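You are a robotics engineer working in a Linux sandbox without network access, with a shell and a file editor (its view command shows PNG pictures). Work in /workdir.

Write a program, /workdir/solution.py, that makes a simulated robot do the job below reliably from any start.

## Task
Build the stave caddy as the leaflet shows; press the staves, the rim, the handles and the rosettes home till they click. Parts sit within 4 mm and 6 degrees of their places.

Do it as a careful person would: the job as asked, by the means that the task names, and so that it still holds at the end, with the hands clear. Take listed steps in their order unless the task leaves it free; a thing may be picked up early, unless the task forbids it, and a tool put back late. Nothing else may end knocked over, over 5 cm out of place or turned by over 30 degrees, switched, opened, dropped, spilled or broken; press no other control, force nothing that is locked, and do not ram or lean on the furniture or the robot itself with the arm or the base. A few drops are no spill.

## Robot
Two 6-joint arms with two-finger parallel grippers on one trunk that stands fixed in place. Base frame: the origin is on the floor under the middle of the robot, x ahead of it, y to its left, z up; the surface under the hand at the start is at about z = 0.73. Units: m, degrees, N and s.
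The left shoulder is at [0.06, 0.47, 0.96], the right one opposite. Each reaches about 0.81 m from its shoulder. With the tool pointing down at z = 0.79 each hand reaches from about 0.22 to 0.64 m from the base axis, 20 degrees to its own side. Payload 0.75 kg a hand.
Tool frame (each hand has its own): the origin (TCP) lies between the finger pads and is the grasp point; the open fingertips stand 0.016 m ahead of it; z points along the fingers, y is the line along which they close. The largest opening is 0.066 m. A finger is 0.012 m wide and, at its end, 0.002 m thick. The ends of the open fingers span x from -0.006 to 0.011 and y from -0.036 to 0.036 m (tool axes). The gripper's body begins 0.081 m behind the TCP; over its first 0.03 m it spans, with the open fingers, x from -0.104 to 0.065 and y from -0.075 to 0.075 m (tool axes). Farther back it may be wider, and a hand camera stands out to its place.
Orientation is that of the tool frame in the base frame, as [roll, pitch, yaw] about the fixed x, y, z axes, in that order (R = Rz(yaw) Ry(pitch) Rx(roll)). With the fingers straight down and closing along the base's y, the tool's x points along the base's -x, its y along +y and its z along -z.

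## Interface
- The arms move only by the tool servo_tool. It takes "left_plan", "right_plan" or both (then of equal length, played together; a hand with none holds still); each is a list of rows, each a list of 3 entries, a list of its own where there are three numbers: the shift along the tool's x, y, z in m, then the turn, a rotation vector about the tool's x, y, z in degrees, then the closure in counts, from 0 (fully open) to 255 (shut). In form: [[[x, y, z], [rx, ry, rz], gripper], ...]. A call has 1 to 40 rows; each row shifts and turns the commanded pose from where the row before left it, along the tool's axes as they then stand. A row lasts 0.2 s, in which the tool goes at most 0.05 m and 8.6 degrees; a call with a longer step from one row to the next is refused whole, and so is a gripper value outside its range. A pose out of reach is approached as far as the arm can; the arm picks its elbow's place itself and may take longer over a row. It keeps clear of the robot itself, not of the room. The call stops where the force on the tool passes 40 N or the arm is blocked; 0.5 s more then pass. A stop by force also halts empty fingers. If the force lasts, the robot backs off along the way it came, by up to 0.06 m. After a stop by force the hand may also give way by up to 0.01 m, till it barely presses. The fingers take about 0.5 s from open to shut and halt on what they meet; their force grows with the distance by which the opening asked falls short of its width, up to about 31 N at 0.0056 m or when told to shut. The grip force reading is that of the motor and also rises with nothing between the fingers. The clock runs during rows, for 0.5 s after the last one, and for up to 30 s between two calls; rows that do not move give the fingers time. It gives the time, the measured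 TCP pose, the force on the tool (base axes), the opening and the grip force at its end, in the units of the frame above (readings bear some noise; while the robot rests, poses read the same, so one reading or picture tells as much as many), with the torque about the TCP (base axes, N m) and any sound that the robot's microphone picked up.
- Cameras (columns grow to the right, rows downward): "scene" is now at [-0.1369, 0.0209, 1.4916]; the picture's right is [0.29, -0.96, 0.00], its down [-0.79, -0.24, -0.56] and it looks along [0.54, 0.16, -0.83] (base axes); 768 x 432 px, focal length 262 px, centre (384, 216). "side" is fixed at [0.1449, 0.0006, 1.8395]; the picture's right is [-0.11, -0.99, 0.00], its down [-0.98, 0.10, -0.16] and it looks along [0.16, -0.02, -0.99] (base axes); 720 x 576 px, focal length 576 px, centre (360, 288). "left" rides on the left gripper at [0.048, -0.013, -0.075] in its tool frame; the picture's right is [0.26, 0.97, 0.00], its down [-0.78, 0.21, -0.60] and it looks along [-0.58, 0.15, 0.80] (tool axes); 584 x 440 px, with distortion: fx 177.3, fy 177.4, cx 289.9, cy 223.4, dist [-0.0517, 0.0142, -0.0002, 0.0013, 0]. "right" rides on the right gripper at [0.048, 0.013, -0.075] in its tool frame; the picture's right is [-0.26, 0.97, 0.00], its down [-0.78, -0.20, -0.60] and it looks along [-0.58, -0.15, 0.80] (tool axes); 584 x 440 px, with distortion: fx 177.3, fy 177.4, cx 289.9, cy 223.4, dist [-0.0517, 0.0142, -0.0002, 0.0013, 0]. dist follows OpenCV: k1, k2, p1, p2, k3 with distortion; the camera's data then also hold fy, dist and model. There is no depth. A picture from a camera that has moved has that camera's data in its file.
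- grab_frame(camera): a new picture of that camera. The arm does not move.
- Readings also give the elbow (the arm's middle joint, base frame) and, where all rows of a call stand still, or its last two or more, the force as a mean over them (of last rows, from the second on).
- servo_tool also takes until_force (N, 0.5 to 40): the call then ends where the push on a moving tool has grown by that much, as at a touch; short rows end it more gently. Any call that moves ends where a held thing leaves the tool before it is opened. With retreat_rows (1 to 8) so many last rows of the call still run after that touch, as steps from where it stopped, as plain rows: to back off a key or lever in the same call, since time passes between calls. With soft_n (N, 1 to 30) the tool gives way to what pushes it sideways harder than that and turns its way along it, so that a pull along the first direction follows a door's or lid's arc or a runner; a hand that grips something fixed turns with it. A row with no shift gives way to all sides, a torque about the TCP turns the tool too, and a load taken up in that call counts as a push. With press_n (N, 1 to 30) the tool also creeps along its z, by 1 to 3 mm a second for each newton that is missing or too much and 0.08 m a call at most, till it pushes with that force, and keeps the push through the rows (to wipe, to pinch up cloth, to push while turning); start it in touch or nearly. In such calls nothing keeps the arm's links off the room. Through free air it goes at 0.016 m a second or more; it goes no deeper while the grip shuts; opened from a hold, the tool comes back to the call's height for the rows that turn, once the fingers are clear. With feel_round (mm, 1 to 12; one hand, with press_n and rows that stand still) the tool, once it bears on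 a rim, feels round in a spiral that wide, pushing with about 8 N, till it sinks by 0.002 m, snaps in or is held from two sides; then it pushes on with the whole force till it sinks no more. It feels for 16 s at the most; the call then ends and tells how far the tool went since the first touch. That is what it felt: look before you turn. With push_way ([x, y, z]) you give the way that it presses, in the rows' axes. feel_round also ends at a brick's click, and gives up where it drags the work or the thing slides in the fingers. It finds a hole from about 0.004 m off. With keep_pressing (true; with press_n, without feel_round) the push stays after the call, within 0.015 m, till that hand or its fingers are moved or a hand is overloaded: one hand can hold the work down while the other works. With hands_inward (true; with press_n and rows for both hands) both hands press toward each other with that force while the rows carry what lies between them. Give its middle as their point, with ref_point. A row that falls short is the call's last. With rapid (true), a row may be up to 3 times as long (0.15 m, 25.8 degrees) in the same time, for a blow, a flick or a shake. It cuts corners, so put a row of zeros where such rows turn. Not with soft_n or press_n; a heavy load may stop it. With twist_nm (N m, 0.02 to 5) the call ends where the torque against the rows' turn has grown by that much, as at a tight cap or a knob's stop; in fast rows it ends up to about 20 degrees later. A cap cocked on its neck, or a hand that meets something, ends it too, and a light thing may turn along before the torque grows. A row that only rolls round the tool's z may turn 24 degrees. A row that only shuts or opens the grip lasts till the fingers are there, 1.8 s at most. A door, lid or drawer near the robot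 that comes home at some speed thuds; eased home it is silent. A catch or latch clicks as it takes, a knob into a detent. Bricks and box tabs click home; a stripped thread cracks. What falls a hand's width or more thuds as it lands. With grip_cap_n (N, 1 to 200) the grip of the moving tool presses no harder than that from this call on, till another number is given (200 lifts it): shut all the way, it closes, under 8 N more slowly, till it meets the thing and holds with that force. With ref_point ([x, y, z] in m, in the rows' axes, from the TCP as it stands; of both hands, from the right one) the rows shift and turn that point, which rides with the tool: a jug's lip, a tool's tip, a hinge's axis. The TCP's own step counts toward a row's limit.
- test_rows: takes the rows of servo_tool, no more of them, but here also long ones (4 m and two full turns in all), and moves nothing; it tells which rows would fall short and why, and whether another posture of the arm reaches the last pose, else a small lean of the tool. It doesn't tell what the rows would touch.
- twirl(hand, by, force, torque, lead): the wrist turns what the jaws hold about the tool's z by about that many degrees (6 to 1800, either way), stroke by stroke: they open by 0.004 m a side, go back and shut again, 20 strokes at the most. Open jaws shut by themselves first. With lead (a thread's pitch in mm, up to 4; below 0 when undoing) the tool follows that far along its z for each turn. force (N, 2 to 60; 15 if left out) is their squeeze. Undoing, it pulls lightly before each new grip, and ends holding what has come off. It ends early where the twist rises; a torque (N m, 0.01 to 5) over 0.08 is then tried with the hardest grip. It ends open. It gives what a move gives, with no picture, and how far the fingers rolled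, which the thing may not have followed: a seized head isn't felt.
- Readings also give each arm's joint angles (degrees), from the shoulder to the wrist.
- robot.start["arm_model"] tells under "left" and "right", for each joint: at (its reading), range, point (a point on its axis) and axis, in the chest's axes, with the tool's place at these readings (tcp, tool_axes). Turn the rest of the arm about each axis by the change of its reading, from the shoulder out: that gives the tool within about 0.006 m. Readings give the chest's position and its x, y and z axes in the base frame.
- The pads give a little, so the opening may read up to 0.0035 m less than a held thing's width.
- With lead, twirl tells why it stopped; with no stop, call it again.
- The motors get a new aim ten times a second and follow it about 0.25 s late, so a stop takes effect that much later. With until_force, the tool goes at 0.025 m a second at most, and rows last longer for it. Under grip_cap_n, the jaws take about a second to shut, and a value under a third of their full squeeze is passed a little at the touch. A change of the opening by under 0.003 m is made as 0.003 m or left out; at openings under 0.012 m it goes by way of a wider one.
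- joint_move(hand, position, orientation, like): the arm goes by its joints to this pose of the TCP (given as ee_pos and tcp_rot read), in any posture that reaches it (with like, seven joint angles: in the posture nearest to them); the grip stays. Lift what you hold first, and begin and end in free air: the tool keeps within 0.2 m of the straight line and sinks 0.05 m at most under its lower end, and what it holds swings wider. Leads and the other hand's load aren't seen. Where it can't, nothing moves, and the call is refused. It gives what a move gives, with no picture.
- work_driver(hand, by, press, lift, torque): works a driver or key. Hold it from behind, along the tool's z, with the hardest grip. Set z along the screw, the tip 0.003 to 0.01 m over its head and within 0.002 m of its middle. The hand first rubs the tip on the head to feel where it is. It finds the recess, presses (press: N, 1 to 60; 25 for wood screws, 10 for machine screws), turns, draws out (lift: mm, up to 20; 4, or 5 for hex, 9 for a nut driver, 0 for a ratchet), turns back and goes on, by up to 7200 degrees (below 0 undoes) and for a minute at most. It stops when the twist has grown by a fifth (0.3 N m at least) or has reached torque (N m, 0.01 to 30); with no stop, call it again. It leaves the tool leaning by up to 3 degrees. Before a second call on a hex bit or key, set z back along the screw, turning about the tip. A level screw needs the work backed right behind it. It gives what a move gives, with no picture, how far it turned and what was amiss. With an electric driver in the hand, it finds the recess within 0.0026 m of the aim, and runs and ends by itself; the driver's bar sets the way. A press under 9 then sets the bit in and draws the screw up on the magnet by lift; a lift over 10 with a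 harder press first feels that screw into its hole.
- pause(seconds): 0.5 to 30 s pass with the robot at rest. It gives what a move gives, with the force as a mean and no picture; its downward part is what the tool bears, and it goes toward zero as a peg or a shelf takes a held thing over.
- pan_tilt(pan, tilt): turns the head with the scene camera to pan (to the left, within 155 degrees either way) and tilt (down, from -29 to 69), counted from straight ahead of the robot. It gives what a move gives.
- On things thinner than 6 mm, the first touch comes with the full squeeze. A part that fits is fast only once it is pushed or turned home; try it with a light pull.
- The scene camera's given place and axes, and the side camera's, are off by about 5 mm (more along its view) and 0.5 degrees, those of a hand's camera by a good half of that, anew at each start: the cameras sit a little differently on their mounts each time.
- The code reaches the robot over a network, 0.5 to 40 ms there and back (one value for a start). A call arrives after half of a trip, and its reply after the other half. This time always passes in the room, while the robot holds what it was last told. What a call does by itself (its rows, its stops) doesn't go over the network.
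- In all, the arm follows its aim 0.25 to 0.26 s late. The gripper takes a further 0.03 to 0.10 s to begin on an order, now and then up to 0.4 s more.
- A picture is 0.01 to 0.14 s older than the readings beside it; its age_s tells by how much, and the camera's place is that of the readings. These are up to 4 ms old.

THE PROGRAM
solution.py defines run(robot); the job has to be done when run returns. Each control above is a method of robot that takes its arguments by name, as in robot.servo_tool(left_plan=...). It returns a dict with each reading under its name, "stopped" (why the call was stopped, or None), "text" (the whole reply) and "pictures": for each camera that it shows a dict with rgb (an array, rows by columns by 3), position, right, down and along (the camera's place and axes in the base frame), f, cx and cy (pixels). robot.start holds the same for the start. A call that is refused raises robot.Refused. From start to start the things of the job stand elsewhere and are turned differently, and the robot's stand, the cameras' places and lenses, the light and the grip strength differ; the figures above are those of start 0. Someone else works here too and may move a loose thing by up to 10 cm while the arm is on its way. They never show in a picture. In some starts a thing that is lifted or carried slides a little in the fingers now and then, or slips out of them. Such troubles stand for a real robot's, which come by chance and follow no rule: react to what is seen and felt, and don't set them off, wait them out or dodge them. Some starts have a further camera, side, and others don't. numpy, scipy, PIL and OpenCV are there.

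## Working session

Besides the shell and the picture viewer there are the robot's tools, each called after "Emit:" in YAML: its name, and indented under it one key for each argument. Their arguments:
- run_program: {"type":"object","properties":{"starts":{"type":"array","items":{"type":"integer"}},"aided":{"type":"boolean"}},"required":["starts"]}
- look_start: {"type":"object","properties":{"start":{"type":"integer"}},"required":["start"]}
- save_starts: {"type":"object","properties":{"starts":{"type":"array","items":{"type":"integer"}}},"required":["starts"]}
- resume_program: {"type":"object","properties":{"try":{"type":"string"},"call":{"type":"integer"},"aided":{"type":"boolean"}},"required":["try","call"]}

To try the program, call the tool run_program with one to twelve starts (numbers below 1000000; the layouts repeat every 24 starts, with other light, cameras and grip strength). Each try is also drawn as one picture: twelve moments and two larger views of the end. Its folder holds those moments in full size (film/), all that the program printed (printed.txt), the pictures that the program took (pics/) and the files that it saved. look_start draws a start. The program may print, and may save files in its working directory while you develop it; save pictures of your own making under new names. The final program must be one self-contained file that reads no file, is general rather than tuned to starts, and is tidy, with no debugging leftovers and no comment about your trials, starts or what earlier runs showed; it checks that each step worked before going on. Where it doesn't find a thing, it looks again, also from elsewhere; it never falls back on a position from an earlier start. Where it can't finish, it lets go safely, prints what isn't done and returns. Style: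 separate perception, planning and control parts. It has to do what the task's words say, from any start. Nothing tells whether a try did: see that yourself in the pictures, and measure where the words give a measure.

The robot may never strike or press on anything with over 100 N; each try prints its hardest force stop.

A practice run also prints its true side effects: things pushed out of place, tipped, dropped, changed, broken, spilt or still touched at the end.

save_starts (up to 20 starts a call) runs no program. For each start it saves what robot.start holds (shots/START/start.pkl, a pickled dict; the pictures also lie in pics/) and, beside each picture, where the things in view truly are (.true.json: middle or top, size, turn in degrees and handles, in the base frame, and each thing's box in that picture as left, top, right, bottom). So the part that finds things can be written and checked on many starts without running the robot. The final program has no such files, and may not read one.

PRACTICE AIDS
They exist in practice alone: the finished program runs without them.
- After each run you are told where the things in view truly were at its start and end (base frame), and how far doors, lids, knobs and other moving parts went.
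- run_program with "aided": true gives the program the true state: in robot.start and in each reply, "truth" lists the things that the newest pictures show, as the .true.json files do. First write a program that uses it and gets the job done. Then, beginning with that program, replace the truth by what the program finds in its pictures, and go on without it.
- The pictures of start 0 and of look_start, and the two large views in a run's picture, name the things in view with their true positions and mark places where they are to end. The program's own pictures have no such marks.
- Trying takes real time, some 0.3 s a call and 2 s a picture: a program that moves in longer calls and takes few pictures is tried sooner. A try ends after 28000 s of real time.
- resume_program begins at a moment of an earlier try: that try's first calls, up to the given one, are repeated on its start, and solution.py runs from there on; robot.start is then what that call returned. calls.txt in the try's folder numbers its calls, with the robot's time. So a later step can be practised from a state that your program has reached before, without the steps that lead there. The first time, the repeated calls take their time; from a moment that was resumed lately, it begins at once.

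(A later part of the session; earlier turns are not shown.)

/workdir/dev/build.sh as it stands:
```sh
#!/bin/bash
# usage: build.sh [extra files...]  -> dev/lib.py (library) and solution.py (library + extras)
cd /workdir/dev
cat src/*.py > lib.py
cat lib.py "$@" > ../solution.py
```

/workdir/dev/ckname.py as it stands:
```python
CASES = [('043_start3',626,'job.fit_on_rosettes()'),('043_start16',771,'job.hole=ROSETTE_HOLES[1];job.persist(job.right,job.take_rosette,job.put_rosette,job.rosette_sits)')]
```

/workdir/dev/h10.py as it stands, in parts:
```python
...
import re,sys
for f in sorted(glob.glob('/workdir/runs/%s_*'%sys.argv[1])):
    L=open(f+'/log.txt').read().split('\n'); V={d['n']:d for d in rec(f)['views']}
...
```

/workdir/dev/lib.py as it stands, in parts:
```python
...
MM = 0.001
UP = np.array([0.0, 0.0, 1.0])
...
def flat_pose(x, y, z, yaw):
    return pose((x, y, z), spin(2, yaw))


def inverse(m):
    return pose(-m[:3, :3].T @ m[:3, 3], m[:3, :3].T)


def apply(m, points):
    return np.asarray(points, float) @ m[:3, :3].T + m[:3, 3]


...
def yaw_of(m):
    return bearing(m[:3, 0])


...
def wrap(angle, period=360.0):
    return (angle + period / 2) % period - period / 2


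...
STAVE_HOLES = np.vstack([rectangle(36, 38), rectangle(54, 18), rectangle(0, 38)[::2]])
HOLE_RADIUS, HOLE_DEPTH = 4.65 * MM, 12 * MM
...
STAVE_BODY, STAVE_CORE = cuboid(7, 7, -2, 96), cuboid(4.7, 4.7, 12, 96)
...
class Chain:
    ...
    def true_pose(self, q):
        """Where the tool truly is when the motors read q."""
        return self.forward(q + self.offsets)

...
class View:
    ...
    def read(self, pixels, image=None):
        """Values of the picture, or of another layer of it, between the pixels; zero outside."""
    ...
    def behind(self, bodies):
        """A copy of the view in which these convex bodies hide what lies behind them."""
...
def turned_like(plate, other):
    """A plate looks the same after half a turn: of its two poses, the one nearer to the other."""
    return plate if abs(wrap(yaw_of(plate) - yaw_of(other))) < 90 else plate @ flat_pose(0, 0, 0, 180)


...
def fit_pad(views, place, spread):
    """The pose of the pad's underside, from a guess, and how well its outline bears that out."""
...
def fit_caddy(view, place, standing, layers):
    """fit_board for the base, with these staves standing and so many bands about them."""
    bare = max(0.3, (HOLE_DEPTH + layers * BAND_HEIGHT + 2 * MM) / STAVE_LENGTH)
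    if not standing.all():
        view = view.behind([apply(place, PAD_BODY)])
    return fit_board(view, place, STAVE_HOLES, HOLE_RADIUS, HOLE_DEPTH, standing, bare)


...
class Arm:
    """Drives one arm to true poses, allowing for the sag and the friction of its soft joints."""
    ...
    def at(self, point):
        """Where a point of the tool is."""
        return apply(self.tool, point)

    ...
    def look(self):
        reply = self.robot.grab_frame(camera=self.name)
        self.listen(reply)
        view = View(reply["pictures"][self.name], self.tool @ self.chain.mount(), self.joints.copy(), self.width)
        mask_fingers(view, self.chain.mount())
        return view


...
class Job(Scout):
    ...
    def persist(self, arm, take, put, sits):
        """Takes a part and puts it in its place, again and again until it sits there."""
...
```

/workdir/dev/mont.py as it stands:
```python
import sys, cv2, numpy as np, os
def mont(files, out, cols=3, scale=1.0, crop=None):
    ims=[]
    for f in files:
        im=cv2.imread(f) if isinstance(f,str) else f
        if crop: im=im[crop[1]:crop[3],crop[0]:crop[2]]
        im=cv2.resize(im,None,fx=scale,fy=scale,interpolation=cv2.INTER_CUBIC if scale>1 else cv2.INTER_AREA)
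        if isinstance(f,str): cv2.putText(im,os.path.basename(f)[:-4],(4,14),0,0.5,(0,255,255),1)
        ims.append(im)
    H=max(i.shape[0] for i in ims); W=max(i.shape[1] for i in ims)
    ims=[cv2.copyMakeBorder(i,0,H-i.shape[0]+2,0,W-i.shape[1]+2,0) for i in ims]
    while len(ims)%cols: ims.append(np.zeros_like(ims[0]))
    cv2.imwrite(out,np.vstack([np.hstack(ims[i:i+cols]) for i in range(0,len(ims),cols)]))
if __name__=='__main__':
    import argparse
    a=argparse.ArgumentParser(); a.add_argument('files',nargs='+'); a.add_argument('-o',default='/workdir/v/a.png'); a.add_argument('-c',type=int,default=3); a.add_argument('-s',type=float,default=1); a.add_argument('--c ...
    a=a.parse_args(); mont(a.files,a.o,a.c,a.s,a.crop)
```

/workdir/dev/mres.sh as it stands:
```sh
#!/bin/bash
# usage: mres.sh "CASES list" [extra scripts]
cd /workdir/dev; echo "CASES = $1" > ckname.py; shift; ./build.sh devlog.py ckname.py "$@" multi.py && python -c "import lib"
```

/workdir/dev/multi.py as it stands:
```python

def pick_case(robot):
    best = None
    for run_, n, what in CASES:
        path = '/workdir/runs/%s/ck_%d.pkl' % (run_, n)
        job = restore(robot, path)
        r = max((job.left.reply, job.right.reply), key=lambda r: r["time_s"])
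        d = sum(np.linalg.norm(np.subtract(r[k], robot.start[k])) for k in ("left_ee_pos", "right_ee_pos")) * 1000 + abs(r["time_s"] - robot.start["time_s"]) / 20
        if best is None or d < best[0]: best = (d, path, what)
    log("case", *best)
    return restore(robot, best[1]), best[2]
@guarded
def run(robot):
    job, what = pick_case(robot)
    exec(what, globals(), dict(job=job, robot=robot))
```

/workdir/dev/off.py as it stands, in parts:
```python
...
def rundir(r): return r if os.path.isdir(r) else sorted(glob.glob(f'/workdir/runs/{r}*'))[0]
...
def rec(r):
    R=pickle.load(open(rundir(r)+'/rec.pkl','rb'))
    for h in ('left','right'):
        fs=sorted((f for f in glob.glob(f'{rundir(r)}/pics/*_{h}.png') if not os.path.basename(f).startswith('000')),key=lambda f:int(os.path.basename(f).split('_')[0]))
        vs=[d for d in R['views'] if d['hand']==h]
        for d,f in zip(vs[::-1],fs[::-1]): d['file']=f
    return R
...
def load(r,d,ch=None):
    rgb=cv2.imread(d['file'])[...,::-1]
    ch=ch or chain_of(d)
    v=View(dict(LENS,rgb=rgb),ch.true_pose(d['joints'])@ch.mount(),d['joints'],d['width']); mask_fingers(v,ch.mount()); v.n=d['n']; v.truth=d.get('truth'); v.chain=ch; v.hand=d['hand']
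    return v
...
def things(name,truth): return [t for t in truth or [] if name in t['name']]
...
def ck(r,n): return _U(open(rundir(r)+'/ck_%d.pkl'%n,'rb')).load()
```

```bash
cd /workdir/dev && python - <<'EOF'
from off import *
r='050_start24'; last=None
for d in rec(r)['views']:
    p=things('pad',d['truth']); b=things('base',d['truth'])
    if p:
        k=(tuple(p[0]['centre']),p[0]['yaw'],p[0].get('tilt'))
        if last is None or np.abs(np.subtract(k[0],last[0])).max()>0.0015: print(d['n'],k,b and b[0]['centre'])
        last=k
EOF
sed -n 31,60p ../runs/050_start24/log.txt | cut -c1-170; grep -h "pad on base" ../runs/050*/log.txt | tr '\n' ' '
```

```text
4 ((0.28, -0.36, 0.745), -90.0, 0) [0.343, 0.019, 0.739]
82 ((0.333, -0.151, 0.91), -157.0, 0) [0.305, -0.022, 0.739]
89 ((0.306, -0.02, 0.755), 167.0, 0) [0.305, -0.022, 0.739]
101 ((0.334, -0.151, 0.911), -156.0, 1) [0.305, -0.022, 0.739]
111 ((0.305, -0.02, 0.755), 168.0, 0) [0.305, -0.022, 0.739]
128 ((0.335, -0.148, 0.911), -157.0, 1) [0.305, -0.022, 0.739]
135 ((0.307, -0.02, 0.755), 167.0, 0) [0.305, -0.022, 0.739]
152 ((0.336, -0.149, 0.912), -156.0, 0) [0.305, -0.022, 0.739]
159 ((0.304, -0.02, 0.755), 168.0, 0) [0.305, -0.022, 0.739]
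185 ((0.3, -0.02, 0.755), 161.0, 0) [0.305, -0.023, 0.739]
266 ((0.298, -0.026, 0.755), 160.0, 0) [0.304, -0.024, 0.739]
339 ((0.285, -0.056, 0.777), 169.0, 90) [0.303, -0.025, 0.739]
354 ((0.275, -0.098, 0.75), 168.0, 169) [0.302, -0.026, 0.739]
[159] checkpoint pad
[159] stave 0 hole 0 1.0 15.0
[161] racked [0.43 0.31 1.45] 0.718 0.7
[166] reached [ 0.36  0.95 -1.17]
[167] closed 0.007
[170] caddy [-0.22 -0.08 -0.  ] -0.076 [1.] [0.91 1.   1.   1.   1.   1.   1.   1.   1.   1.  ]
[172] held [-1.42 -0.23  0.35] 1.346 0.696
[172] caddy [ 0.08 -0.3  -0.  ] 0.043 [1.] [0. 1. 1. 1. 1. 1. 1. 1. 1. 1.]
[177] land [ 0.15 -0.39  4.55] [-0.48 -0.24 -2.5 ]
[179]    >> heard: snap
[179] press 2 [  6.   -2.9  -5.6 -11.2   3.2] [  9.5  -0.5  -1.7 -12.2  10.4] 1
[180] try -0.4 0 [ 0.15 -0.39  4.55] [-0.48 -0.24 -2.5 ] [ -1.12  -2.46 -12.28] [ 0.9  2.6 -1.1]
[182] checkpoint stave
[182] stave 1 hole 8 1.0 15.0
[185] racked [ 0.09 -0.31  0.01] 0.757 0.738
[187] reached [0.75 0.35 0.29]
[188] closed 0.007
[191] caddy [-1.   -0.59 -0.  ] 0.072 [0.93] [0.15 0.92 1.   1.   1.   0.82 0.68 1.   1.   1.  ]
[193] held [-1.07 -0.52  0.28] 1.021 0.712
[193] caddy [ 0.35 -0.29 -0.  ] -0.179 [0.91] [0.   0.75 1.   1.   1.   0.77 0.69 1.   1.   1.  ]
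[198] land [1.01 0.25 4.5 ] [ 0.6   0.63 -1.48]
[201]    >> heard: snap
[201] press 3 [  6.   -2.6  -5.3 -10.    1. ] [ 13.    0.7   0.4 -13.   14.2] 1
[202] try -0.4 0 [1.01 0.25 4.5 ] [ 0.6   0.63 -1.48] [  0.43  -0.82 -13.03] [ 0.  -0.2 -0.3]
[204] checkpoint stave
[204] stave 2 hole 4 0.88 15.0
[207] racked [0.2  0.32 0.01] 0.788 0.773
[210] reached [-1.1  -0.98  0.02]
[211] closed 0.007
[214] caddy [-0.35 -0.75 -0.  ] 0.175 [0.9] [0.91 0.85 1.   1.   1.   0.68 0.68 1.   0.   1.  ]
[89] pad on base 2.104 0.083 [111] pad on base 2.333 0.51 [135] pad on base 2.718 0.156 [159] pad on base 1.796 0.438 [103] pad on base 1.109 0.242 [132] pad on base 1.006 0.939 [99] pad on base 1.799 0.576 [93] pad on base 0.552 0.286 [94] pad on base 2.006 0.945 [120] pad on base 2.581 0.199 [147] pad on base 1.362 0.042 [114] pad on base 0.909 0.248 [97] pad on base 1.587 0.332 [174] pad on base 1.018 0.324 [97] pad on base 1.495 0.071 [104] pad on base 1.948 0.025 [94] pad on base 2.685 0.06 [118] pad on base 0.981 0.002 
```

```bash
cd /workdir/dev && awk -F'[][]' '$2>=255 && $2<=356' ../runs/050_start24/log.txt | cut -c1-150 | grep -v "racked\|reached\|closed\|checkpoint" ; python - <<'EOF'
from off import *
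r='050_start24'
ns=[d['n'] for d in rec(r)['views'] if 165<d['n']<360]; print(ns)
for d in rec(r)['views']:
    if 150<d['n']<360:
        p=things('pad',d['truth']); print(d['n'],p and (p[0]['centre'],p[0]['yaw'],p[0]['tilt']),end='; ')
EOF
```

```text
[257] land [ 0.85 -0.06  3.91] [-0.88 -0.46 -2.48]
[260]    >> heard: snap
[260] press 3 [  6.   -2.9  -6.2 -10.8   0.9] [ 13.    0.7   0.9 -13.1  12.1] 1
[261] try -0.4 0 [ 0.85 -0.06  3.91] [-0.88 -0.46 -2.48] [ -0.2   -0.35 -13.19] [ 0.  -0.8 -0.2]
[263] stave 4 hole 5 1.0 15.0
[274] caddy [-0.53 -0.01 -0.  ] 0.021 [0.87] [0.96 0.91 1.   0.91 0.86 0.82 0.53 1.   0.79 1.  ]
[276] held [-1.79 -0.07  0.47] 0.97 0.677
[276] caddy [ 0.4  -0.01 -0.  ] 0.027 [0.87] [0.61 0.95 1.   0.91 0.89 0.68 0.52 1.   0.61 1.  ]
[281] land [-0.5  -0.26  4.26] [ 0.72  0.15 -1.2 ]
[285]    >> heard: snap
[285] press 4 [ 6.  -1.4 -4.  -7.3  1.3] [ 16.5   0.8   0.6 -14.4  18.1] 1
[286] try -0.4 0 [-0.5  -0.26  4.26] [ 0.72  0.15 -1.2 ] [  0.14   0.22 -14.54] [-0.6  0.2 -0.5]
[288] stave 5 hole 7 1.0 15.0
[299] caddy [-0.45  0.02 -0.  ] 0.196 [0.87] [0.   0.91 1.   0.82 0.8  0.88 0.61 1.   0.86 1.  ]
[301] held [-0.09 -0.05  0.02] 0.175 0.804
[301] caddy [ 0.41 -0.17 -0.  ] 0.067 [0.89] [0.   0.91 1.   0.77 1.   0.92 0.61 1.   1.   1.  ]
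[306] land [0.08 0.13 4.79] [-0.01 -0.51 -3.52]
[310]    >> heard: snap
[310] press 4 [  6.   -3.7  -4.9 -10.9   4.3] [ 16.5  -0.2  -0.7 -13.6  17.3] 1
[311] try -0.4 0 [0.08 0.13 4.79] [-0.01 -0.51 -3.52] [ -1.19  -1.47 -13.86] [ 0.4  0.4 -0.2]
[313] stave 6 hole 3 1.0 15.0
[325] caddy [-1.17  0.03 -0.  ] -0.292 [0.84] [0.3  0.86 1.   0.77 0.87 0.94 0.63 0.59 0.86 1.  ]
[327] held [-1.21 -0.03  0.31] 1.249 0.708
[327] caddy [ 0.65 -0.4   0.  ] 0.0 [0.88] [0.   0.95 1.   0.77 1.   0.89 0.54 0.91 1.   1.  ]
[332] land [-2.19 -3.93  0.39] [ 1.04 -0.17 -1.82]
[333] press 1 [ 6.   0.9  0.1 -1.9 12.1] [ 6.   0.9  0.1 -1.9 12.1] 0
[334] try -0.4 0 [-2.19 -3.93  0.39] [ 1.04 -0.17 -1.82] [ 0.7   0.   -1.92] [ 0.3  1.6 -0.3]
[335] TROUBLE it has missed its hole
[339] caddy [-0.6   0.27  0.  ] -0.091 [0.73] [0.   0.95 0.23 0.67 0.91 0.9  1.   0.57 0.95 0.37]
[341] held [15.56 -0.04 -6.28] 13.139 0.747
[341] caddy [ 0.34 -0.4   0.  ] 0.069 [0.68] [0.   0.94 0.16 0.64 1.   0.9  0.62 0.85 1.   0.42]
[346] land [ 0.17 -1.26  3.31] [ 0.56 -0.33 -4.17]
[348]    >> heard: snap
[348] press 2 [  6.   -2.3  -3.4 -10.4   7.7] [  9.5  -0.3  -1.1 -11.5  12.6] 1
[349] try -0.4 0 [ 0.17 -1.26  3.31] [ 0.56 -0.33 -4.17] [ -0.8   -1.35 -11.69] [-0.3 -1.2  0.4]
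[351] stave 7 hole 6 1.0 15.0
[170, 172, 185, 191, 193, 207, 214, 216, 230, 243, 250, 252, 266, 274, 276, 291, 299, 301, 316, 325, 327, 339, 341, 354]
152 ([0.336, -0.149, 0.912], -156.0, 0); 159 ([0.304, -0.02, 0.755], 168.0, 0); 161 ([0.304, -0.02, 0.755], 168.0, 0); 170 ([0.304, -0.02, 0.755], 168.0, 0); 172 ([0.304, -0.02, 0.755], 168.0, 0); 185 ([0.3, -0.02, 0.755], 161.0, 0); 191 ([0.3, -0.02, 0.755], 161.0, 0); 193 ([0.3, -0.02, 0.755], 161.0, 0); 207 ([0.3, -0.021, 0.755], 161.0, 0); 214 ([0.3, -0.021, 0.755], 161.0, 0); 216 ([0.3, -0.021, 0.755], 161.0, 0); 230 ([0.3, -0.021, 0.755], 160.0, 0); 243 ([0.3, -0.021, 0.755], 160.0, 0); 250 ([0.3, -0.021, 0.755], 160.0, 0); 252 ([0.3, -0.021, 0.755], 160.0, 0); 266 ([0.298, -0.026, 0.755], 160.0, 0); 274 ([0.298, -0.026, 0.755], 160.0, 0); 276 ([0.298, -0.026, 0.755], 160.0, 0); 291 ([0.298, -0.026, 0.755], 161.0, 0); 299 ([0.298, -0.026, 0.755], 161.0, 0); 301 ([0.298, -0.026, 0.755], 161.0, 0); 316 ([0.298, -0.026, 0.755], 160.0, 0); 325 ([0.298, -0.026, 0.755], 160.0, 0); 327 ([0.298, -0.026, 0.755], 160.0, 0); 339 ([0.285, -0.056, 0.777], 169.0, 90); 341 ([0.285, -0.056, 0.777], 169.0, 90); 354 ([0.275, -0.098, 0.75], 168.0, 169); 
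```

```bash
cd /workdir/dev && cat > pd.py <<'EOF'
from off import *
import re,sys
for r in sorted(sum((glob.glob('/workdir/runs/%s_*'%a) for a in sys.argv[1:]),[])):
    log=open(r+'/log.txt').read(); m=re.search(r'\[(\d+)\] checkpoint pad',log)
    if not m: continue
    last=None; out=[]
    for d in rec(r)['views']:
        p=things('pad',d['truth']); b=things('base',d['truth'])
        if d['n']<int(m.group(1)) or not p or not b: continue
        B=flat_pose(*b[0]['centre'],wrap(b[0]['yaw'],180)); k=np.r_[apply(inverse(B),p[0]['centre'])[:2]/MM,wrap(p[0]['yaw']-b[0]['yaw'],180)]
        if last is None: out.append('start %s'%k.round(0))
        elif np.abs(k-last).max()>1.9:
            seg=[l for l in log.split('\n') if l.startswith('[') and ln<int(l[1:l.index(']')])<=d['n']]
            hole=re.findall(r'stave \d hole (\d)',log[:log.index(seg[0])])[-1:] if seg else ''
            out.append('\n     %d-%d hole %s -> %s base moved %s  %s'%(ln,d['n'],hole,k.round(0),np.subtract(b[0]['centre'],lb)[:2]/MM,' | '.join(l[l.index(']')+2:] for l in seg if ' land' in l or ' press' in l)[:150]))
        last=k; ln=d['n']; lb=b[0]['centre']
    print(r[-11:],*out,' end',last.round(0))
EOF
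python pd.py 046 050
```

```text
046_start25 start [ 0. -1.  0.]  end [0. 0. 0.]
046_start26 start [ 1.  0. -1.]  end [-0.  1. -1.]
046_start28 start [-1.  1.  0.]  end [-1.  1.  0.]
046_start30 start [ 0. -1.  0.]  end [ 1. -1.  0.]
046_start31 start [-0.  1.  0.]  end [-0.  1. -1.]
046_start34 start [0. 0. 0.] 
     206-219 hole ['1'] -> [ 1. -1.  1.] base moved [0. 0.]  land [-0.95 -0.56  4.04] [-0.43 -0.97 -0.06] | press 2 [ 6.  -0.8 -1.9 -0.1  8.9] [ 9.5 -0.7 -1.8 -0.2 13. ] 0  end [ 1. -1.  1.]
046_start36 start [0. 0. 0.]  end [-0.  1.  0.]
046_start38 start [-2. -0.  0.]  end [-1. -0.  0.]
046_start46 start [2. 0. 0.]  end [-0.  1.  0.]
050_start24 start [-1.  2.  1.] 
     172-185 hole ['0'] -> [-6.  2. -6.] base moved [ 0. -1.]  land [ 0.15 -0.39  4.55] [-0.48 -0.24 -2.5 ] | press 2 [  6.   -2.9  -5.6 -11.2   3.2] [  9.5  -0.5  -1.7 -12.2  10.4] 1 
     252-266 hole ['1'] -> [-5. -3. -7.] base moved [0. 0.]  land [ 0.85 -0.06  3.91] [-0.88 -0.46 -2.48] | press 3 [  6.   -2.9  -6.2 -10.8   0.9] [ 13.    0.7   0.9 -13.1  12.1] 1 
     327-339 hole ['3'] -> [-11. -34.   2.] base moved [0. 0.]  land [-2.19 -3.93  0.39] [ 1.04 -0.17 -1.82] | press 1 [ 6.   0.9  0.1 -1.9 12.1] [ 6.   0.9  0.1 -1.9 12.1] 0 
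     341-354 hole ['3'] -> [ -7. -77.   3.] base moved [-1. -1.]  land [ 0.17 -1.26  3.31] [ 0.56 -0.33 -4.17] | press 2 [  6.   -2.3  -3.4 -10.4   7.7] [  9.5  -0.3  -1.1 -11.5  12.6] 1  end [-10. -78.   3.]
050_start27 start [1. 0. 0.]  end [1. 0. 0.]
050_start29 start [-1.  1.  1.]  end [-1. -0.  1.]
050_start32 start [-1.  2.  1.]  end [-1. -0.  0.]
050_start33 start [ 0. -1.  0.]  end [1. 0. 1.]
050_start35 start [-2. -1.  0.]  end [-1. -1.  0.]
050_start37 start [ 1. -1.  0.]  end [ 0. -0.  0.]
050_start39 start [-1.  1.  0.]  end [-1.  1. -1.]
050_start40 start [1. 0. 0.] 
     184-197 hole ['0'] -> [-1.  1. -3.] base moved [ 0. -1.]  land [0.83 0.05 5.37] [ 1.32 -0.09 -2.85] | press 2 [  6.   -2.9  -4.9 -11.4   3. ] [  9.5   0.7   0.  -12.4  11.4] 1  end [-2.  1. -3.]
050_start42 start [ 0.  0. -1.]  end [ 1.  1. -1.]
050_start43 start [-1.  2.  0.] 
     116-130 hole ['0'] -> [-4.  2. -8.] base moved [ 0. -1.]  land [-0.43 -1.17  4.57] [-0.56 -0.52 -4.45] | press 3 [  6.   -2.8  -3.9 -12.2   4.2] [ 13.   -0.1  -0.3 -13.6  12.8] 1 
     201-213 hole ['1'] -> [-2.  1. -5.] base moved [0. 0.]  land [-0.73  0.38  4.11] [-1.26 -1.9  -4.77] | press 3 [  6.   -2.3  -4.1 -11.1   5.1] [ 13.   -0.2  -0.1 -13.   14.2] 1  end [-1. -0. -4.]
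050_start44 start [-1.  1.  0.]  end [-0.  2.  0.]
```

```bash
cd /workdir/dev && cat > pd2.py <<'EOF'
from off import *
import re,sys
for r in sys.argv[1:]:
    log=open(rundir(r)+'/log.txt').read(); cks=[int(x) for x in re.findall(r'\[(\d+)\] checkpoint (?:stave|pad)',log)]
    for a,b in zip(cks,cks[1:]):
        j=ck(r,a); ds=[d for d in rec(r)['views'] if a<d['n']<b]
        out=[]
        for d in ds[1:3]:
            v=load(r,d); base,bk,_=fit_caddy(v,j.places['base'],j.standing,0)
            tool=v.chain.true_pose(v.joints); jl=ck(r,b).right
            v=v.behind([apply(tool@jl.load,STAVE_BODY)]+[apply(base,STAVE_CORE+h-HOLE_DEPTH*UP) for h in STAVE_HOLES[j.standing]])
            pad,s=fit_pad([v],base,(5,5,5))
            out.append('%s %.2f'%(np.r_[apply(inverse(base),pad[:3,3])[:2]/MM,wrap(yaw_of(pad)-yaw_of(base),180)].round(1),s))
        p=things('pad',d['truth']); bb=things('base',d['truth'])
        B=turned_like(flat_pose(*bb[0]['centre'],bb[0]['yaw']),base); k=np.r_[apply(inverse(B),p[0]['centre'])[:2]/MM,wrap(p[0]['yaw']-bb[0]['yaw'],180)]
        print(r[-2:],a,k.round(0),*out)
EOF
python pd2.py 050_start24 050_start43 050_start29
```

```text
24 159 [-1.  2.  1.] [-1.4  1.9  0.7] 0.85 [-1.2  2.3  0.6] 0.64
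24 182 [-6.  2. -6.] [-5.   2.9 -6.2] 0.85 [-5.3  2.5 -5.1] 0.58
24 204 [-6.  2. -6.] [-4.8  3.  -6.6] 0.78 [-5.   3.1 -5.9] 0.68
24 240 [-5.  2. -7.] [-4.9  3.1 -6.3] 0.78 [-4.8  3.2 -6.3] 0.77
24 263 [-5. -3. -7.] [-6.  -1.6 -6.3] 0.76 [-6.  -1.5 -6.2] 0.72
24 288 [-6. -2. -6.] [-5.3 -2.2 -6.6] 0.76 [-5.4 -1.9 -6.4] 0.76
24 313 [-5. -2. -7.] [-5.4 -2.  -6.3] 0.79 [-5.2 -1.8 -6.4] 0.77
24 351 [ -7. -77.   3.] [-2.7 -8.5 -6.7] 0.08 [-4.4  0.3 -0. ] 0.06
24 376 [ -9. -76.   2.] [ 0.1 -1.   5.7] 0.04 [-1.1  0.9 -0.2] 0.01
24 400 [-10. -78.   2.] [-0.   0.8  0.1] 0.01 [ 0.  -0.5  0.4] 0.02
43 104 [-1.  2.  0.] [-1.2  2.1  0.4] 0.79 [-0.9  2.3  0.1] 0.73
43 127 [-4.  2. -8.] [-3.4  2.9 -7.3] 0.69 [-3.8  2.  -5.7] 0.49
43 168 [-4.  2. -8.] [-3.4  2.9 -7.1] 0.77 [-3.3  3.  -6.9] 0.68
43 190 [-3.  1. -7.] [-3.3  2.8 -7.1] 0.81 [-3.1  2.9 -6.7] 0.53
43 210 [-2.  1. -5.] [-2.4  0.8 -4.3] 0.81 [-2.4  0.9 -4.3] 0.64
43 231 [-3.  0. -5.] [-2.7  1.1 -4.5] 0.75 [-2.5  1.3 -4.1] 0.70
43 253 [-2.  0. -4.] [-1.9  0.9 -4.4] 0.82 [-2.   1.1 -4.3] 0.69
43 274 [-2. -0. -4.] [-2.2  1.2 -4.4] 0.75 [-1.9  1.4 -4.4] 0.63
43 313 [-1. -0. -4.] [-1.3  1.3 -3.9] 0.83 [-1.3  1.3 -4.2] 0.68
43 336 [-1. -0. -4.] [-1.2  1.1 -4.6] 0.74 [-0.8  1.2 -5.1] 0.65
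29 132 [ 1. -1.  1.] [ 0.3 -1.6  0.5] 0.74 [ 0.2 -1.8  0.3] 0.69
29 170 [-0.  0.  0.] [ 0.3 -2.   0.5] 0.67 [-0.1 -2.  -0.4] 0.51
29 207 [ 1. -1.  0.] [ 0.3 -1.7  0.8] 0.80 [ 0.  -2.   0.5] 0.66
29 230 [ 0. -1.  0.] [ 0.1 -1.8  0.5] 0.79 [ 0.  -2.1  0.3] 0.68
29 281 [1. 0. 1.] [ 0.  -1.4  0.5] 0.75 [ 0.  -1.5  0.6] 0.68
29 321 [ 0. -1.  1.] [-0.1 -2.   0.5] 0.77 [-0.2 -2.  -0.2] 0.49
29 344 [ 0. -1.  1.] [ 0.1 -1.6  0.8] 0.77 [ 0.1 -2.   0.7] 0.65
29 367 [0. 0. 1.] [ 0.3 -1.7  0.9] 0.76 [ 0.1 -1.9  0.7] 0.62
29 392 [ 0. -1.  1.] [ 0.1 -1.7  0.7] 0.78 [ 0.  -2.   0.3] 0.55
29 432 [ 0. -1.  0.] [-0.  -1.7  0.2] 0.71 [-0.1 -2.  -0.2] 0.50
```

```bash
cd /workdir/dev && python - <<'EOF'
from off import *
for d in rec('047_start41')['views']:
    p=things('pad',d['truth']); print(d['n'],p and (p[0]['centre'],p[0]['yaw']),end='; ')
EOF
cat > x3.py <<'EOF'
def watch(job):
    s0 = Arm.send
    def send(self, aims, *a, **k):
        s0(self, aims, *a, **k)
        if self.holds and self.tool[1, 3] > -0.12:
            self.look(); p, b = things("pad"), things("base")
            st = [t for t in things("stave") if t["centre"][1] > -0.12]
            log("W foot", apply(inverse(job.places["base"]), self.at(self.load[:3, 3])) / MM, "pad", p and (p[0]["centre"], p[0]["yaw"], p[0]["tilt"]), "base", b and (b[0]["centre"], b[0]["yaw"], b[0]["tilt"]), [(t["centre"], t["tilt"]) for t in st[:1]])
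    Arm.send = send
def one_stave(job):
    arm = job.right
    holes = apply(job.places["base"], STAVE_HOLES)
    job.hole = np.where(job.standing, 0, np.linalg.norm(holes - arm.chain.shoulder, axis=1)).argmax()
    job.persist(arm, job.take_stave, job.put_stave, job.stave_sits)
EOF
./mres.sh "[('050_start24',159,'watch(job);one_stave(job)')]" x3.py
```

```text
76 ([0.232, -0.461, 0.745], -91.0); 78 ([0.232, -0.461, 0.745], -91.0); 80 ([0.232, -0.461, 0.745], -91.0); 93 ([0.251, -0.461, 0.745], -79.0); 95 ([0.251, -0.461, 0.745], -79.0); 97 ([0.251, -0.461, 0.745], -79.0); 99 ([0.251, -0.461, 0.745], -79.0); 107 ([0.319, -0.139, 0.926], 83.0); 109 ([0.316, -0.145, 0.927], 23.0); 120 ([0.312, -0.016, 0.755], -16.0); 
```

Emit:
resume_program:
  try: "050_start24"
  call: 159
  aided: true

```text
start 24: the program ran to its end; ended at 310 s after 28 calls; force stops 0; side effects: none; picture: runs/051_start24/film.png
truly, at the start (base frame, m): drilled caddy base middle [0.343, 0.019, 0.739], turned -5.0 degrees; lining pad middle [0.28, -0.36, 0.745], turned -90.0 degrees; plaited band middle [0.466, 0.233, 0.747], turned -86.0 degrees; plaited band middle [0.296, 0.382, 0.747], turned -86.0 degrees; plaited band middle [0.456, 0.393, 0.747], turned -86.0 degrees; plaited band middle [0.307, 0.223, 0.747], turned -86.0 degrees; wooden stave middle [0.475, -0.175, 0.786], turned -90.0 degrees; wooden stave middle [0.475, -0.225, 0.786], turned -90.0 degrees; wooden stave middle [0.475, -0.275, 0.786], turned -90.0 degrees; wooden stave middle [0.475, -0.325, 0.786], turned -90.0 degrees; wooden stave middle [0.475, -0.375, 0.786], turned -90.0 degrees; wooden stave middle [0.52, -0.175, 0.786], turned -90.0 degrees; wooden stave middle [0.52,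 -0.225, 0.786], turned -90.0 degrees; wooden stave middle [0.52, -0.275, 0.786], turned -90.0 degrees; wooden stave middle [0.52, -0.325, 0.786], turned -90.0 degrees; wooden stave middle [0.52, -0.375, 0.786], turned -90.0 degrees
truly, at the end (base frame, m): drilled caddy base middle [0.305, -0.022, 0.739], turned -13.0 degrees; lining pad middle [0.304, -0.021, 0.755], turned 167.0 degrees; plaited band middle [0.466, 0.233, 0.747], turned -86.0 degrees; plaited band middle [0.296, 0.382, 0.747], turned -86.0 degrees; plaited band middle [0.456, 0.393, 0.747], turned -86.0 degrees; plaited band middle [0.307, 0.223, 0.747], turned -86.0 degrees; wooden stave middle [0.349, 0.007, 0.784], turned -72.0 degrees; wooden stave middle [0.475, -0.225, 0.786], turned -90.0 degrees; wooden stave middle [0.475, -0.275, 0.786], turned -90.0 degrees; wooden stave middle [0.475, -0.325, 0.786], turned -90.0 degrees; wooden stave middle [0.475, -0.375, 0.786], turned -90.0 degrees; wooden stave middle [0.52, -0.175, 0.786], turned -90.0 degrees; wooden stave middle [0.52, -0.225, 0.786], turned -90.0 degrees; wooden stave middle [0.52, -0.275, 0.786], turned -90.0 degrees; wooden stave middle [0.52, -0.325, 0.786], turned -90.0 degrees; wooden stave middle [0.52, -0.375, 0.786], turned -90.0 degrees
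```

```bash
cat /workdir/runs/051*/log.txt | cut -c1-220 | head -40
```

```text
[159] case 0.4181540550351986 /workdir/runs/050_start24/ck_159.pkl watch(job);one_stave(job)
[159] stave 0 hole 0 1.0 15.0
[161] racked [0.34 0.33 1.38] 0.681 0.695
[163] reached [-0.13 -0.98 -1.52]
[164] closed 0.007
[167] W foot [ -2.84   1.04 100.25] pad ([0.304, -0.02, 0.755], 168.0, 0) base ([0.305, -0.022, 0.739], -13.0, 0) [([0.304, -0.02, 0.897], 2)]
[168] caddy [-0.48  0.16 -0.  ] 0.006 [1.] [1. 1. 1. 1. 1. 1. 1. 1. 1. 1.]
[170] W foot [ 0.74 -0.64 28.31] pad ([0.304, -0.02, 0.755], 168.0, 0) base ([0.305, -0.022, 0.739], -13.0, 0) [([0.306, -0.022, 0.825], 2)]
[171] held [-2.13  0.25  0.55] 1.133 0.712
[171] caddy [ 0.65 -0.02 -0.  ] -0.102 [1.] [0.3 1.  1.  1.  1.  1.  1.  1.  1.  1. ]
[173] W foot [38.14 38.51  4.31] pad ([0.304, -0.02, 0.755], 168.0, 0) base ([0.305, -0.022, 0.739], -13.0, 0) [([0.351, 0.007, 0.801], 1)]
[175] W foot [37.05 36.4   2.68] pad ([0.304, -0.02, 0.755], 168.0, 0) base ([0.305, -0.022, 0.739], -13.0, 0) [([0.35, 0.005, 0.799], 0)]
[177] W foot [36.57 38.07  4.62] pad ([0.304, -0.02, 0.755], 168.0, 0) base ([0.305, -0.022, 0.739], -13.0, 0) [([0.35, 0.007, 0.801], 1)]
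[179] W foot [36.12 37.5  -3.53] pad ([0.304, -0.02, 0.755], 168.0, 0) base ([0.305, -0.022, 0.739], -13.0, 0) [([0.349, 0.006, 0.793], 0)]
[179] land [0.78 0.28 4.62] [ 0.22 -0.17 -3.53]
[181] W foot [ 34.28  32.85 -11.64] pad ([0.304, -0.02, 0.755], 168.0, 0) base ([0.305, -0.022, 0.739], -13.0, 0) [([0.347, 0.005, 0.785], 3)]
[182]    >> heard: snap
[183] W foot [ 36.04  37.21 -12.8 ] pad ([0.304, -0.02, 0.755], 168.0, 0) base ([0.305, -0.022, 0.739], -13.0, 0) [([0.349, 0.007, 0.784], 1)]
[183] press 2 [  6.   -2.6  -4.3 -11.6   3.6] [  9.5   0.1  -0.4 -12.8  10.3] 1
[185] W foot [ 36.01  37.75 -12.99] pad ([0.304, -0.021, 0.755], 167.0, 0) base ([0.305, -0.022, 0.739], -13.0, 0) [([0.349, 0.007, 0.784], 0)]
[185] try -0.4 0 [0.78 0.28 4.62] [ 0.22 -0.17 -3.53] [ -0.04  -0.25 -12.99] [ 1.9  2.8 -0.2]
```

```bash
cd /workdir/runs; tail -22 050_start37/log.txt | head -15 | cut -c1-170; echo; awk -F'[][]' '$2>=625' 050_start39/log.txt | grep -v "caddy" | cut -c1-150 | head -32; echo; awk -F'[][]' '$2>=700' 050_start43/log.txt | grep -v caddy | cut -c1-190 | head -50
```

```text
[499] caddy [-0.21 -0.37 -1.57] -0.051 [0.83] [0.78 0.71 0.91 0.95 0.7  0.93 0.81 0.82 0.87 0.77]
[499] band on [0.   0.75]
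[499] TRUTH True False [([0.348, -0.05, 0.806], 165.0, 38)]
[499] checkpoint hung
[499] Traceback (most recent call last):
  File "solution.py", line 2666, in run
    try: f(robot)
         ~^^^^^^^
  File "solution.py", line 2588, in run
    step()
    ~~~~^^
  File "solution.py", line 2278, in slip_on_bands
    self.persist(self.left, self.take_band, self.put_band, self.band_sits)
    ~~~~~~~~~~~~^^^^^^^^^^^^^^^^^^^^^^^^^^^^^^^^^^^^^^^^^^^^^^^^^^^^^^^^^^
  File "solution.py", line 2031, in persist

[628] handle on [0.71 0.79] True
[628] checkpoint handle
[630] handle? 0.0
[630] handle? 0.75
[630] handle grip 0.987 0.0
[634] reached [ 1.29 -0.02  1.97]
[635] closed 0.006
[641] held handle [ 1.83 -0.76  0.44 -0.2  -0.94  0.85] 0.481
[645] land [0.14 0.52 5.56] [-0.44  1.18 -1.41]
[647]    >> heard: snap
[647] press 2 [ 6.  -1.1 -0.5 -6.5  4.4] [ 9.5 -1.1 -0.6 -9.7 12.4] 1
[648] try -0.4 0 [0.14 0.52 5.56] [-0.44  1.18 -1.41] [-1.31 -0.09 -9.33] [0.4 3.3 1.5]
[652] handle on [0.88 0.92] True
[652] checkpoint handle
[656] rosette [ 498.82 -334.39  737.24] 0.0 0.0 0.78
[656] rosette grip 0.982 0.0 0.0
[658] rosette again [-0.3  -0.35  0.02] 0.0 0.543
[660] reached [ 0.52 -0.11 -0.12]
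[661] closed 0.023
[666] held rosette [-0.76  0.08 -8.87] [0.72 0.76]
[670] land [-0.1  -1.52  3.38] [-0.44 -0.37 -0.49]
[671] press 1 [ 6.  -0.3  0.  -0.6 11.9] [ 6.  -0.3  0.  -0.6 11.9] 0
[672] try -0.4 0 [-0.1  -1.52  3.38] [-0.44 -0.37 -0.49] [-1.14 -1.23 -0.32] [-1.7 -1.1 -0.9]
[674] TROUBLE it has missed its hole
[676] checkpoint trouble
[680] held rosette [ 0.16 -0.21 10.79] [0.72 0.72]
[682] land [-0.37  0.43  4.3 ] [ 0.4   0.83 -0.88]
[684] press 2 [ 6.   0.3  0.4 -0.9  8.9] [ 9.5  0.3 -0.1 -0.9 13.7] 0
[685] try -0.4 0 [-0.37  0.43  4.3 ] [ 0.4   0.83 -0.88] [-0.16 -0.96 -0.69] [-0.6 -0.7  0.4]
[687] TROUBLE it has missed its hole
[689] checkpoint trouble
[693] held rosette [-0.08 -0.09  9.96] [0.75 0.75]

[707] rosette [ 590.36 -421.41  738.  ] 52.0 -3.0 0.471
[707] rosette grip -0.743 24.0 28.0
[709] rosette again [ 0.38 -1.12  0.  ] 52.0 0.53
[710]    >> right hand out of reach, approached as far as the arm can: row 5 (row 5: joint 2 at its end (1 is at the shoulder); short by 0.003 m and 0.0 degrees)
[710] TROUBLE the right arm fell short
[713] checkpoint trouble
[715] rosette on [] False
[741] rosette [ 590.75 -419.97  738.  ] 52.0 -9.0 0.471
[741] rosette grip -0.748 24.0 28.0
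[743]    >> right hand out of reach, approached as far as the arm can: row 15 (row 15: joint 2 at its end (1 is at the shoulder); short by 0.004 m and 0.0 degrees)
[743] TROUBLE the right arm fell short
[746] checkpoint trouble
[748] rosette on [] False
[774] rosette [ 590.42 -421.04  738.  ] 52.0 -6.0 0.481
[774] rosette grip -0.745 24.0 28.0
[777] rosette again [-0.38 -0.75  0.  ] 52.0 0.578
[779]    >> right hand out of reach, approached as far as the arm can: row 1 (row 1: joint 2 at its end (1 is at the shoulder); short by 0.006 m and 1.0 degrees)
[779] TROUBLE the right arm fell short
[782] checkpoint trouble
[784] rosette on [] False
[808] rosette [ 590.83 -422.17  738.  ] 52.0 -3.0 0.465
[808] rosette grip -0.743 24.0 28.0
[810]    >> right hand out of reach, approached as far as the arm can: row 13 (row 13: joint 2 at its end (1 is at the shoulder); short by 0.01 m and 0.0 degrees)
[810] TROUBLE the right arm fell short
[813] checkpoint trouble
[815] rosette on [] False
[847] rosette [ 590.42 -420.92  738.  ] 52.0 -6.0 0.554
[847] rosette grip -0.745 24.0 28.0
[848]    >> right hand out of reach, approached as far as the arm can: row 15 (row 15: joint 2 at its end (1 is at the shoulder); short by 0.003 m and 0.0 degrees)
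[848] TROUBLE the right arm fell short
[851] checkpoint trouble
[853] rosette on [] False
[877] rosette [ 590.46 -421.8   738.  ] 52.0 -3.0 0.474
[877] rosette grip -0.743 24.0 28.0
[879]    >> right hand out of reach, approached as far as the arm can: row 15 (row 15: joint 2 at its end (1 is at the shoulder); short by 0.004 m and 0.0 degrees)
[879] TROUBLE the right arm fell short
[882] checkpoint trouble
[884] rosette on [] False
[914] rosette [ 590.68 -422.03  738.  ] 52.0 -3.0 0.51
[914] rosette grip -0.743 24.0 28.0
[917] rosette again [-1.13 -1.12  0.  ] 52.0 0.592
[918]    >> right hand out of reach, approached as far as the arm can: row 1 (row 1: joint 2 at its end (1 is at the shoulder); short by 0.015 m and 4.0 degrees)
[918] TROUBLE the right arm fell short
[921] checkpoint trouble
[923] rosette on [] False
[926] checkpoint trouble
[929] checkpoint trouble
```

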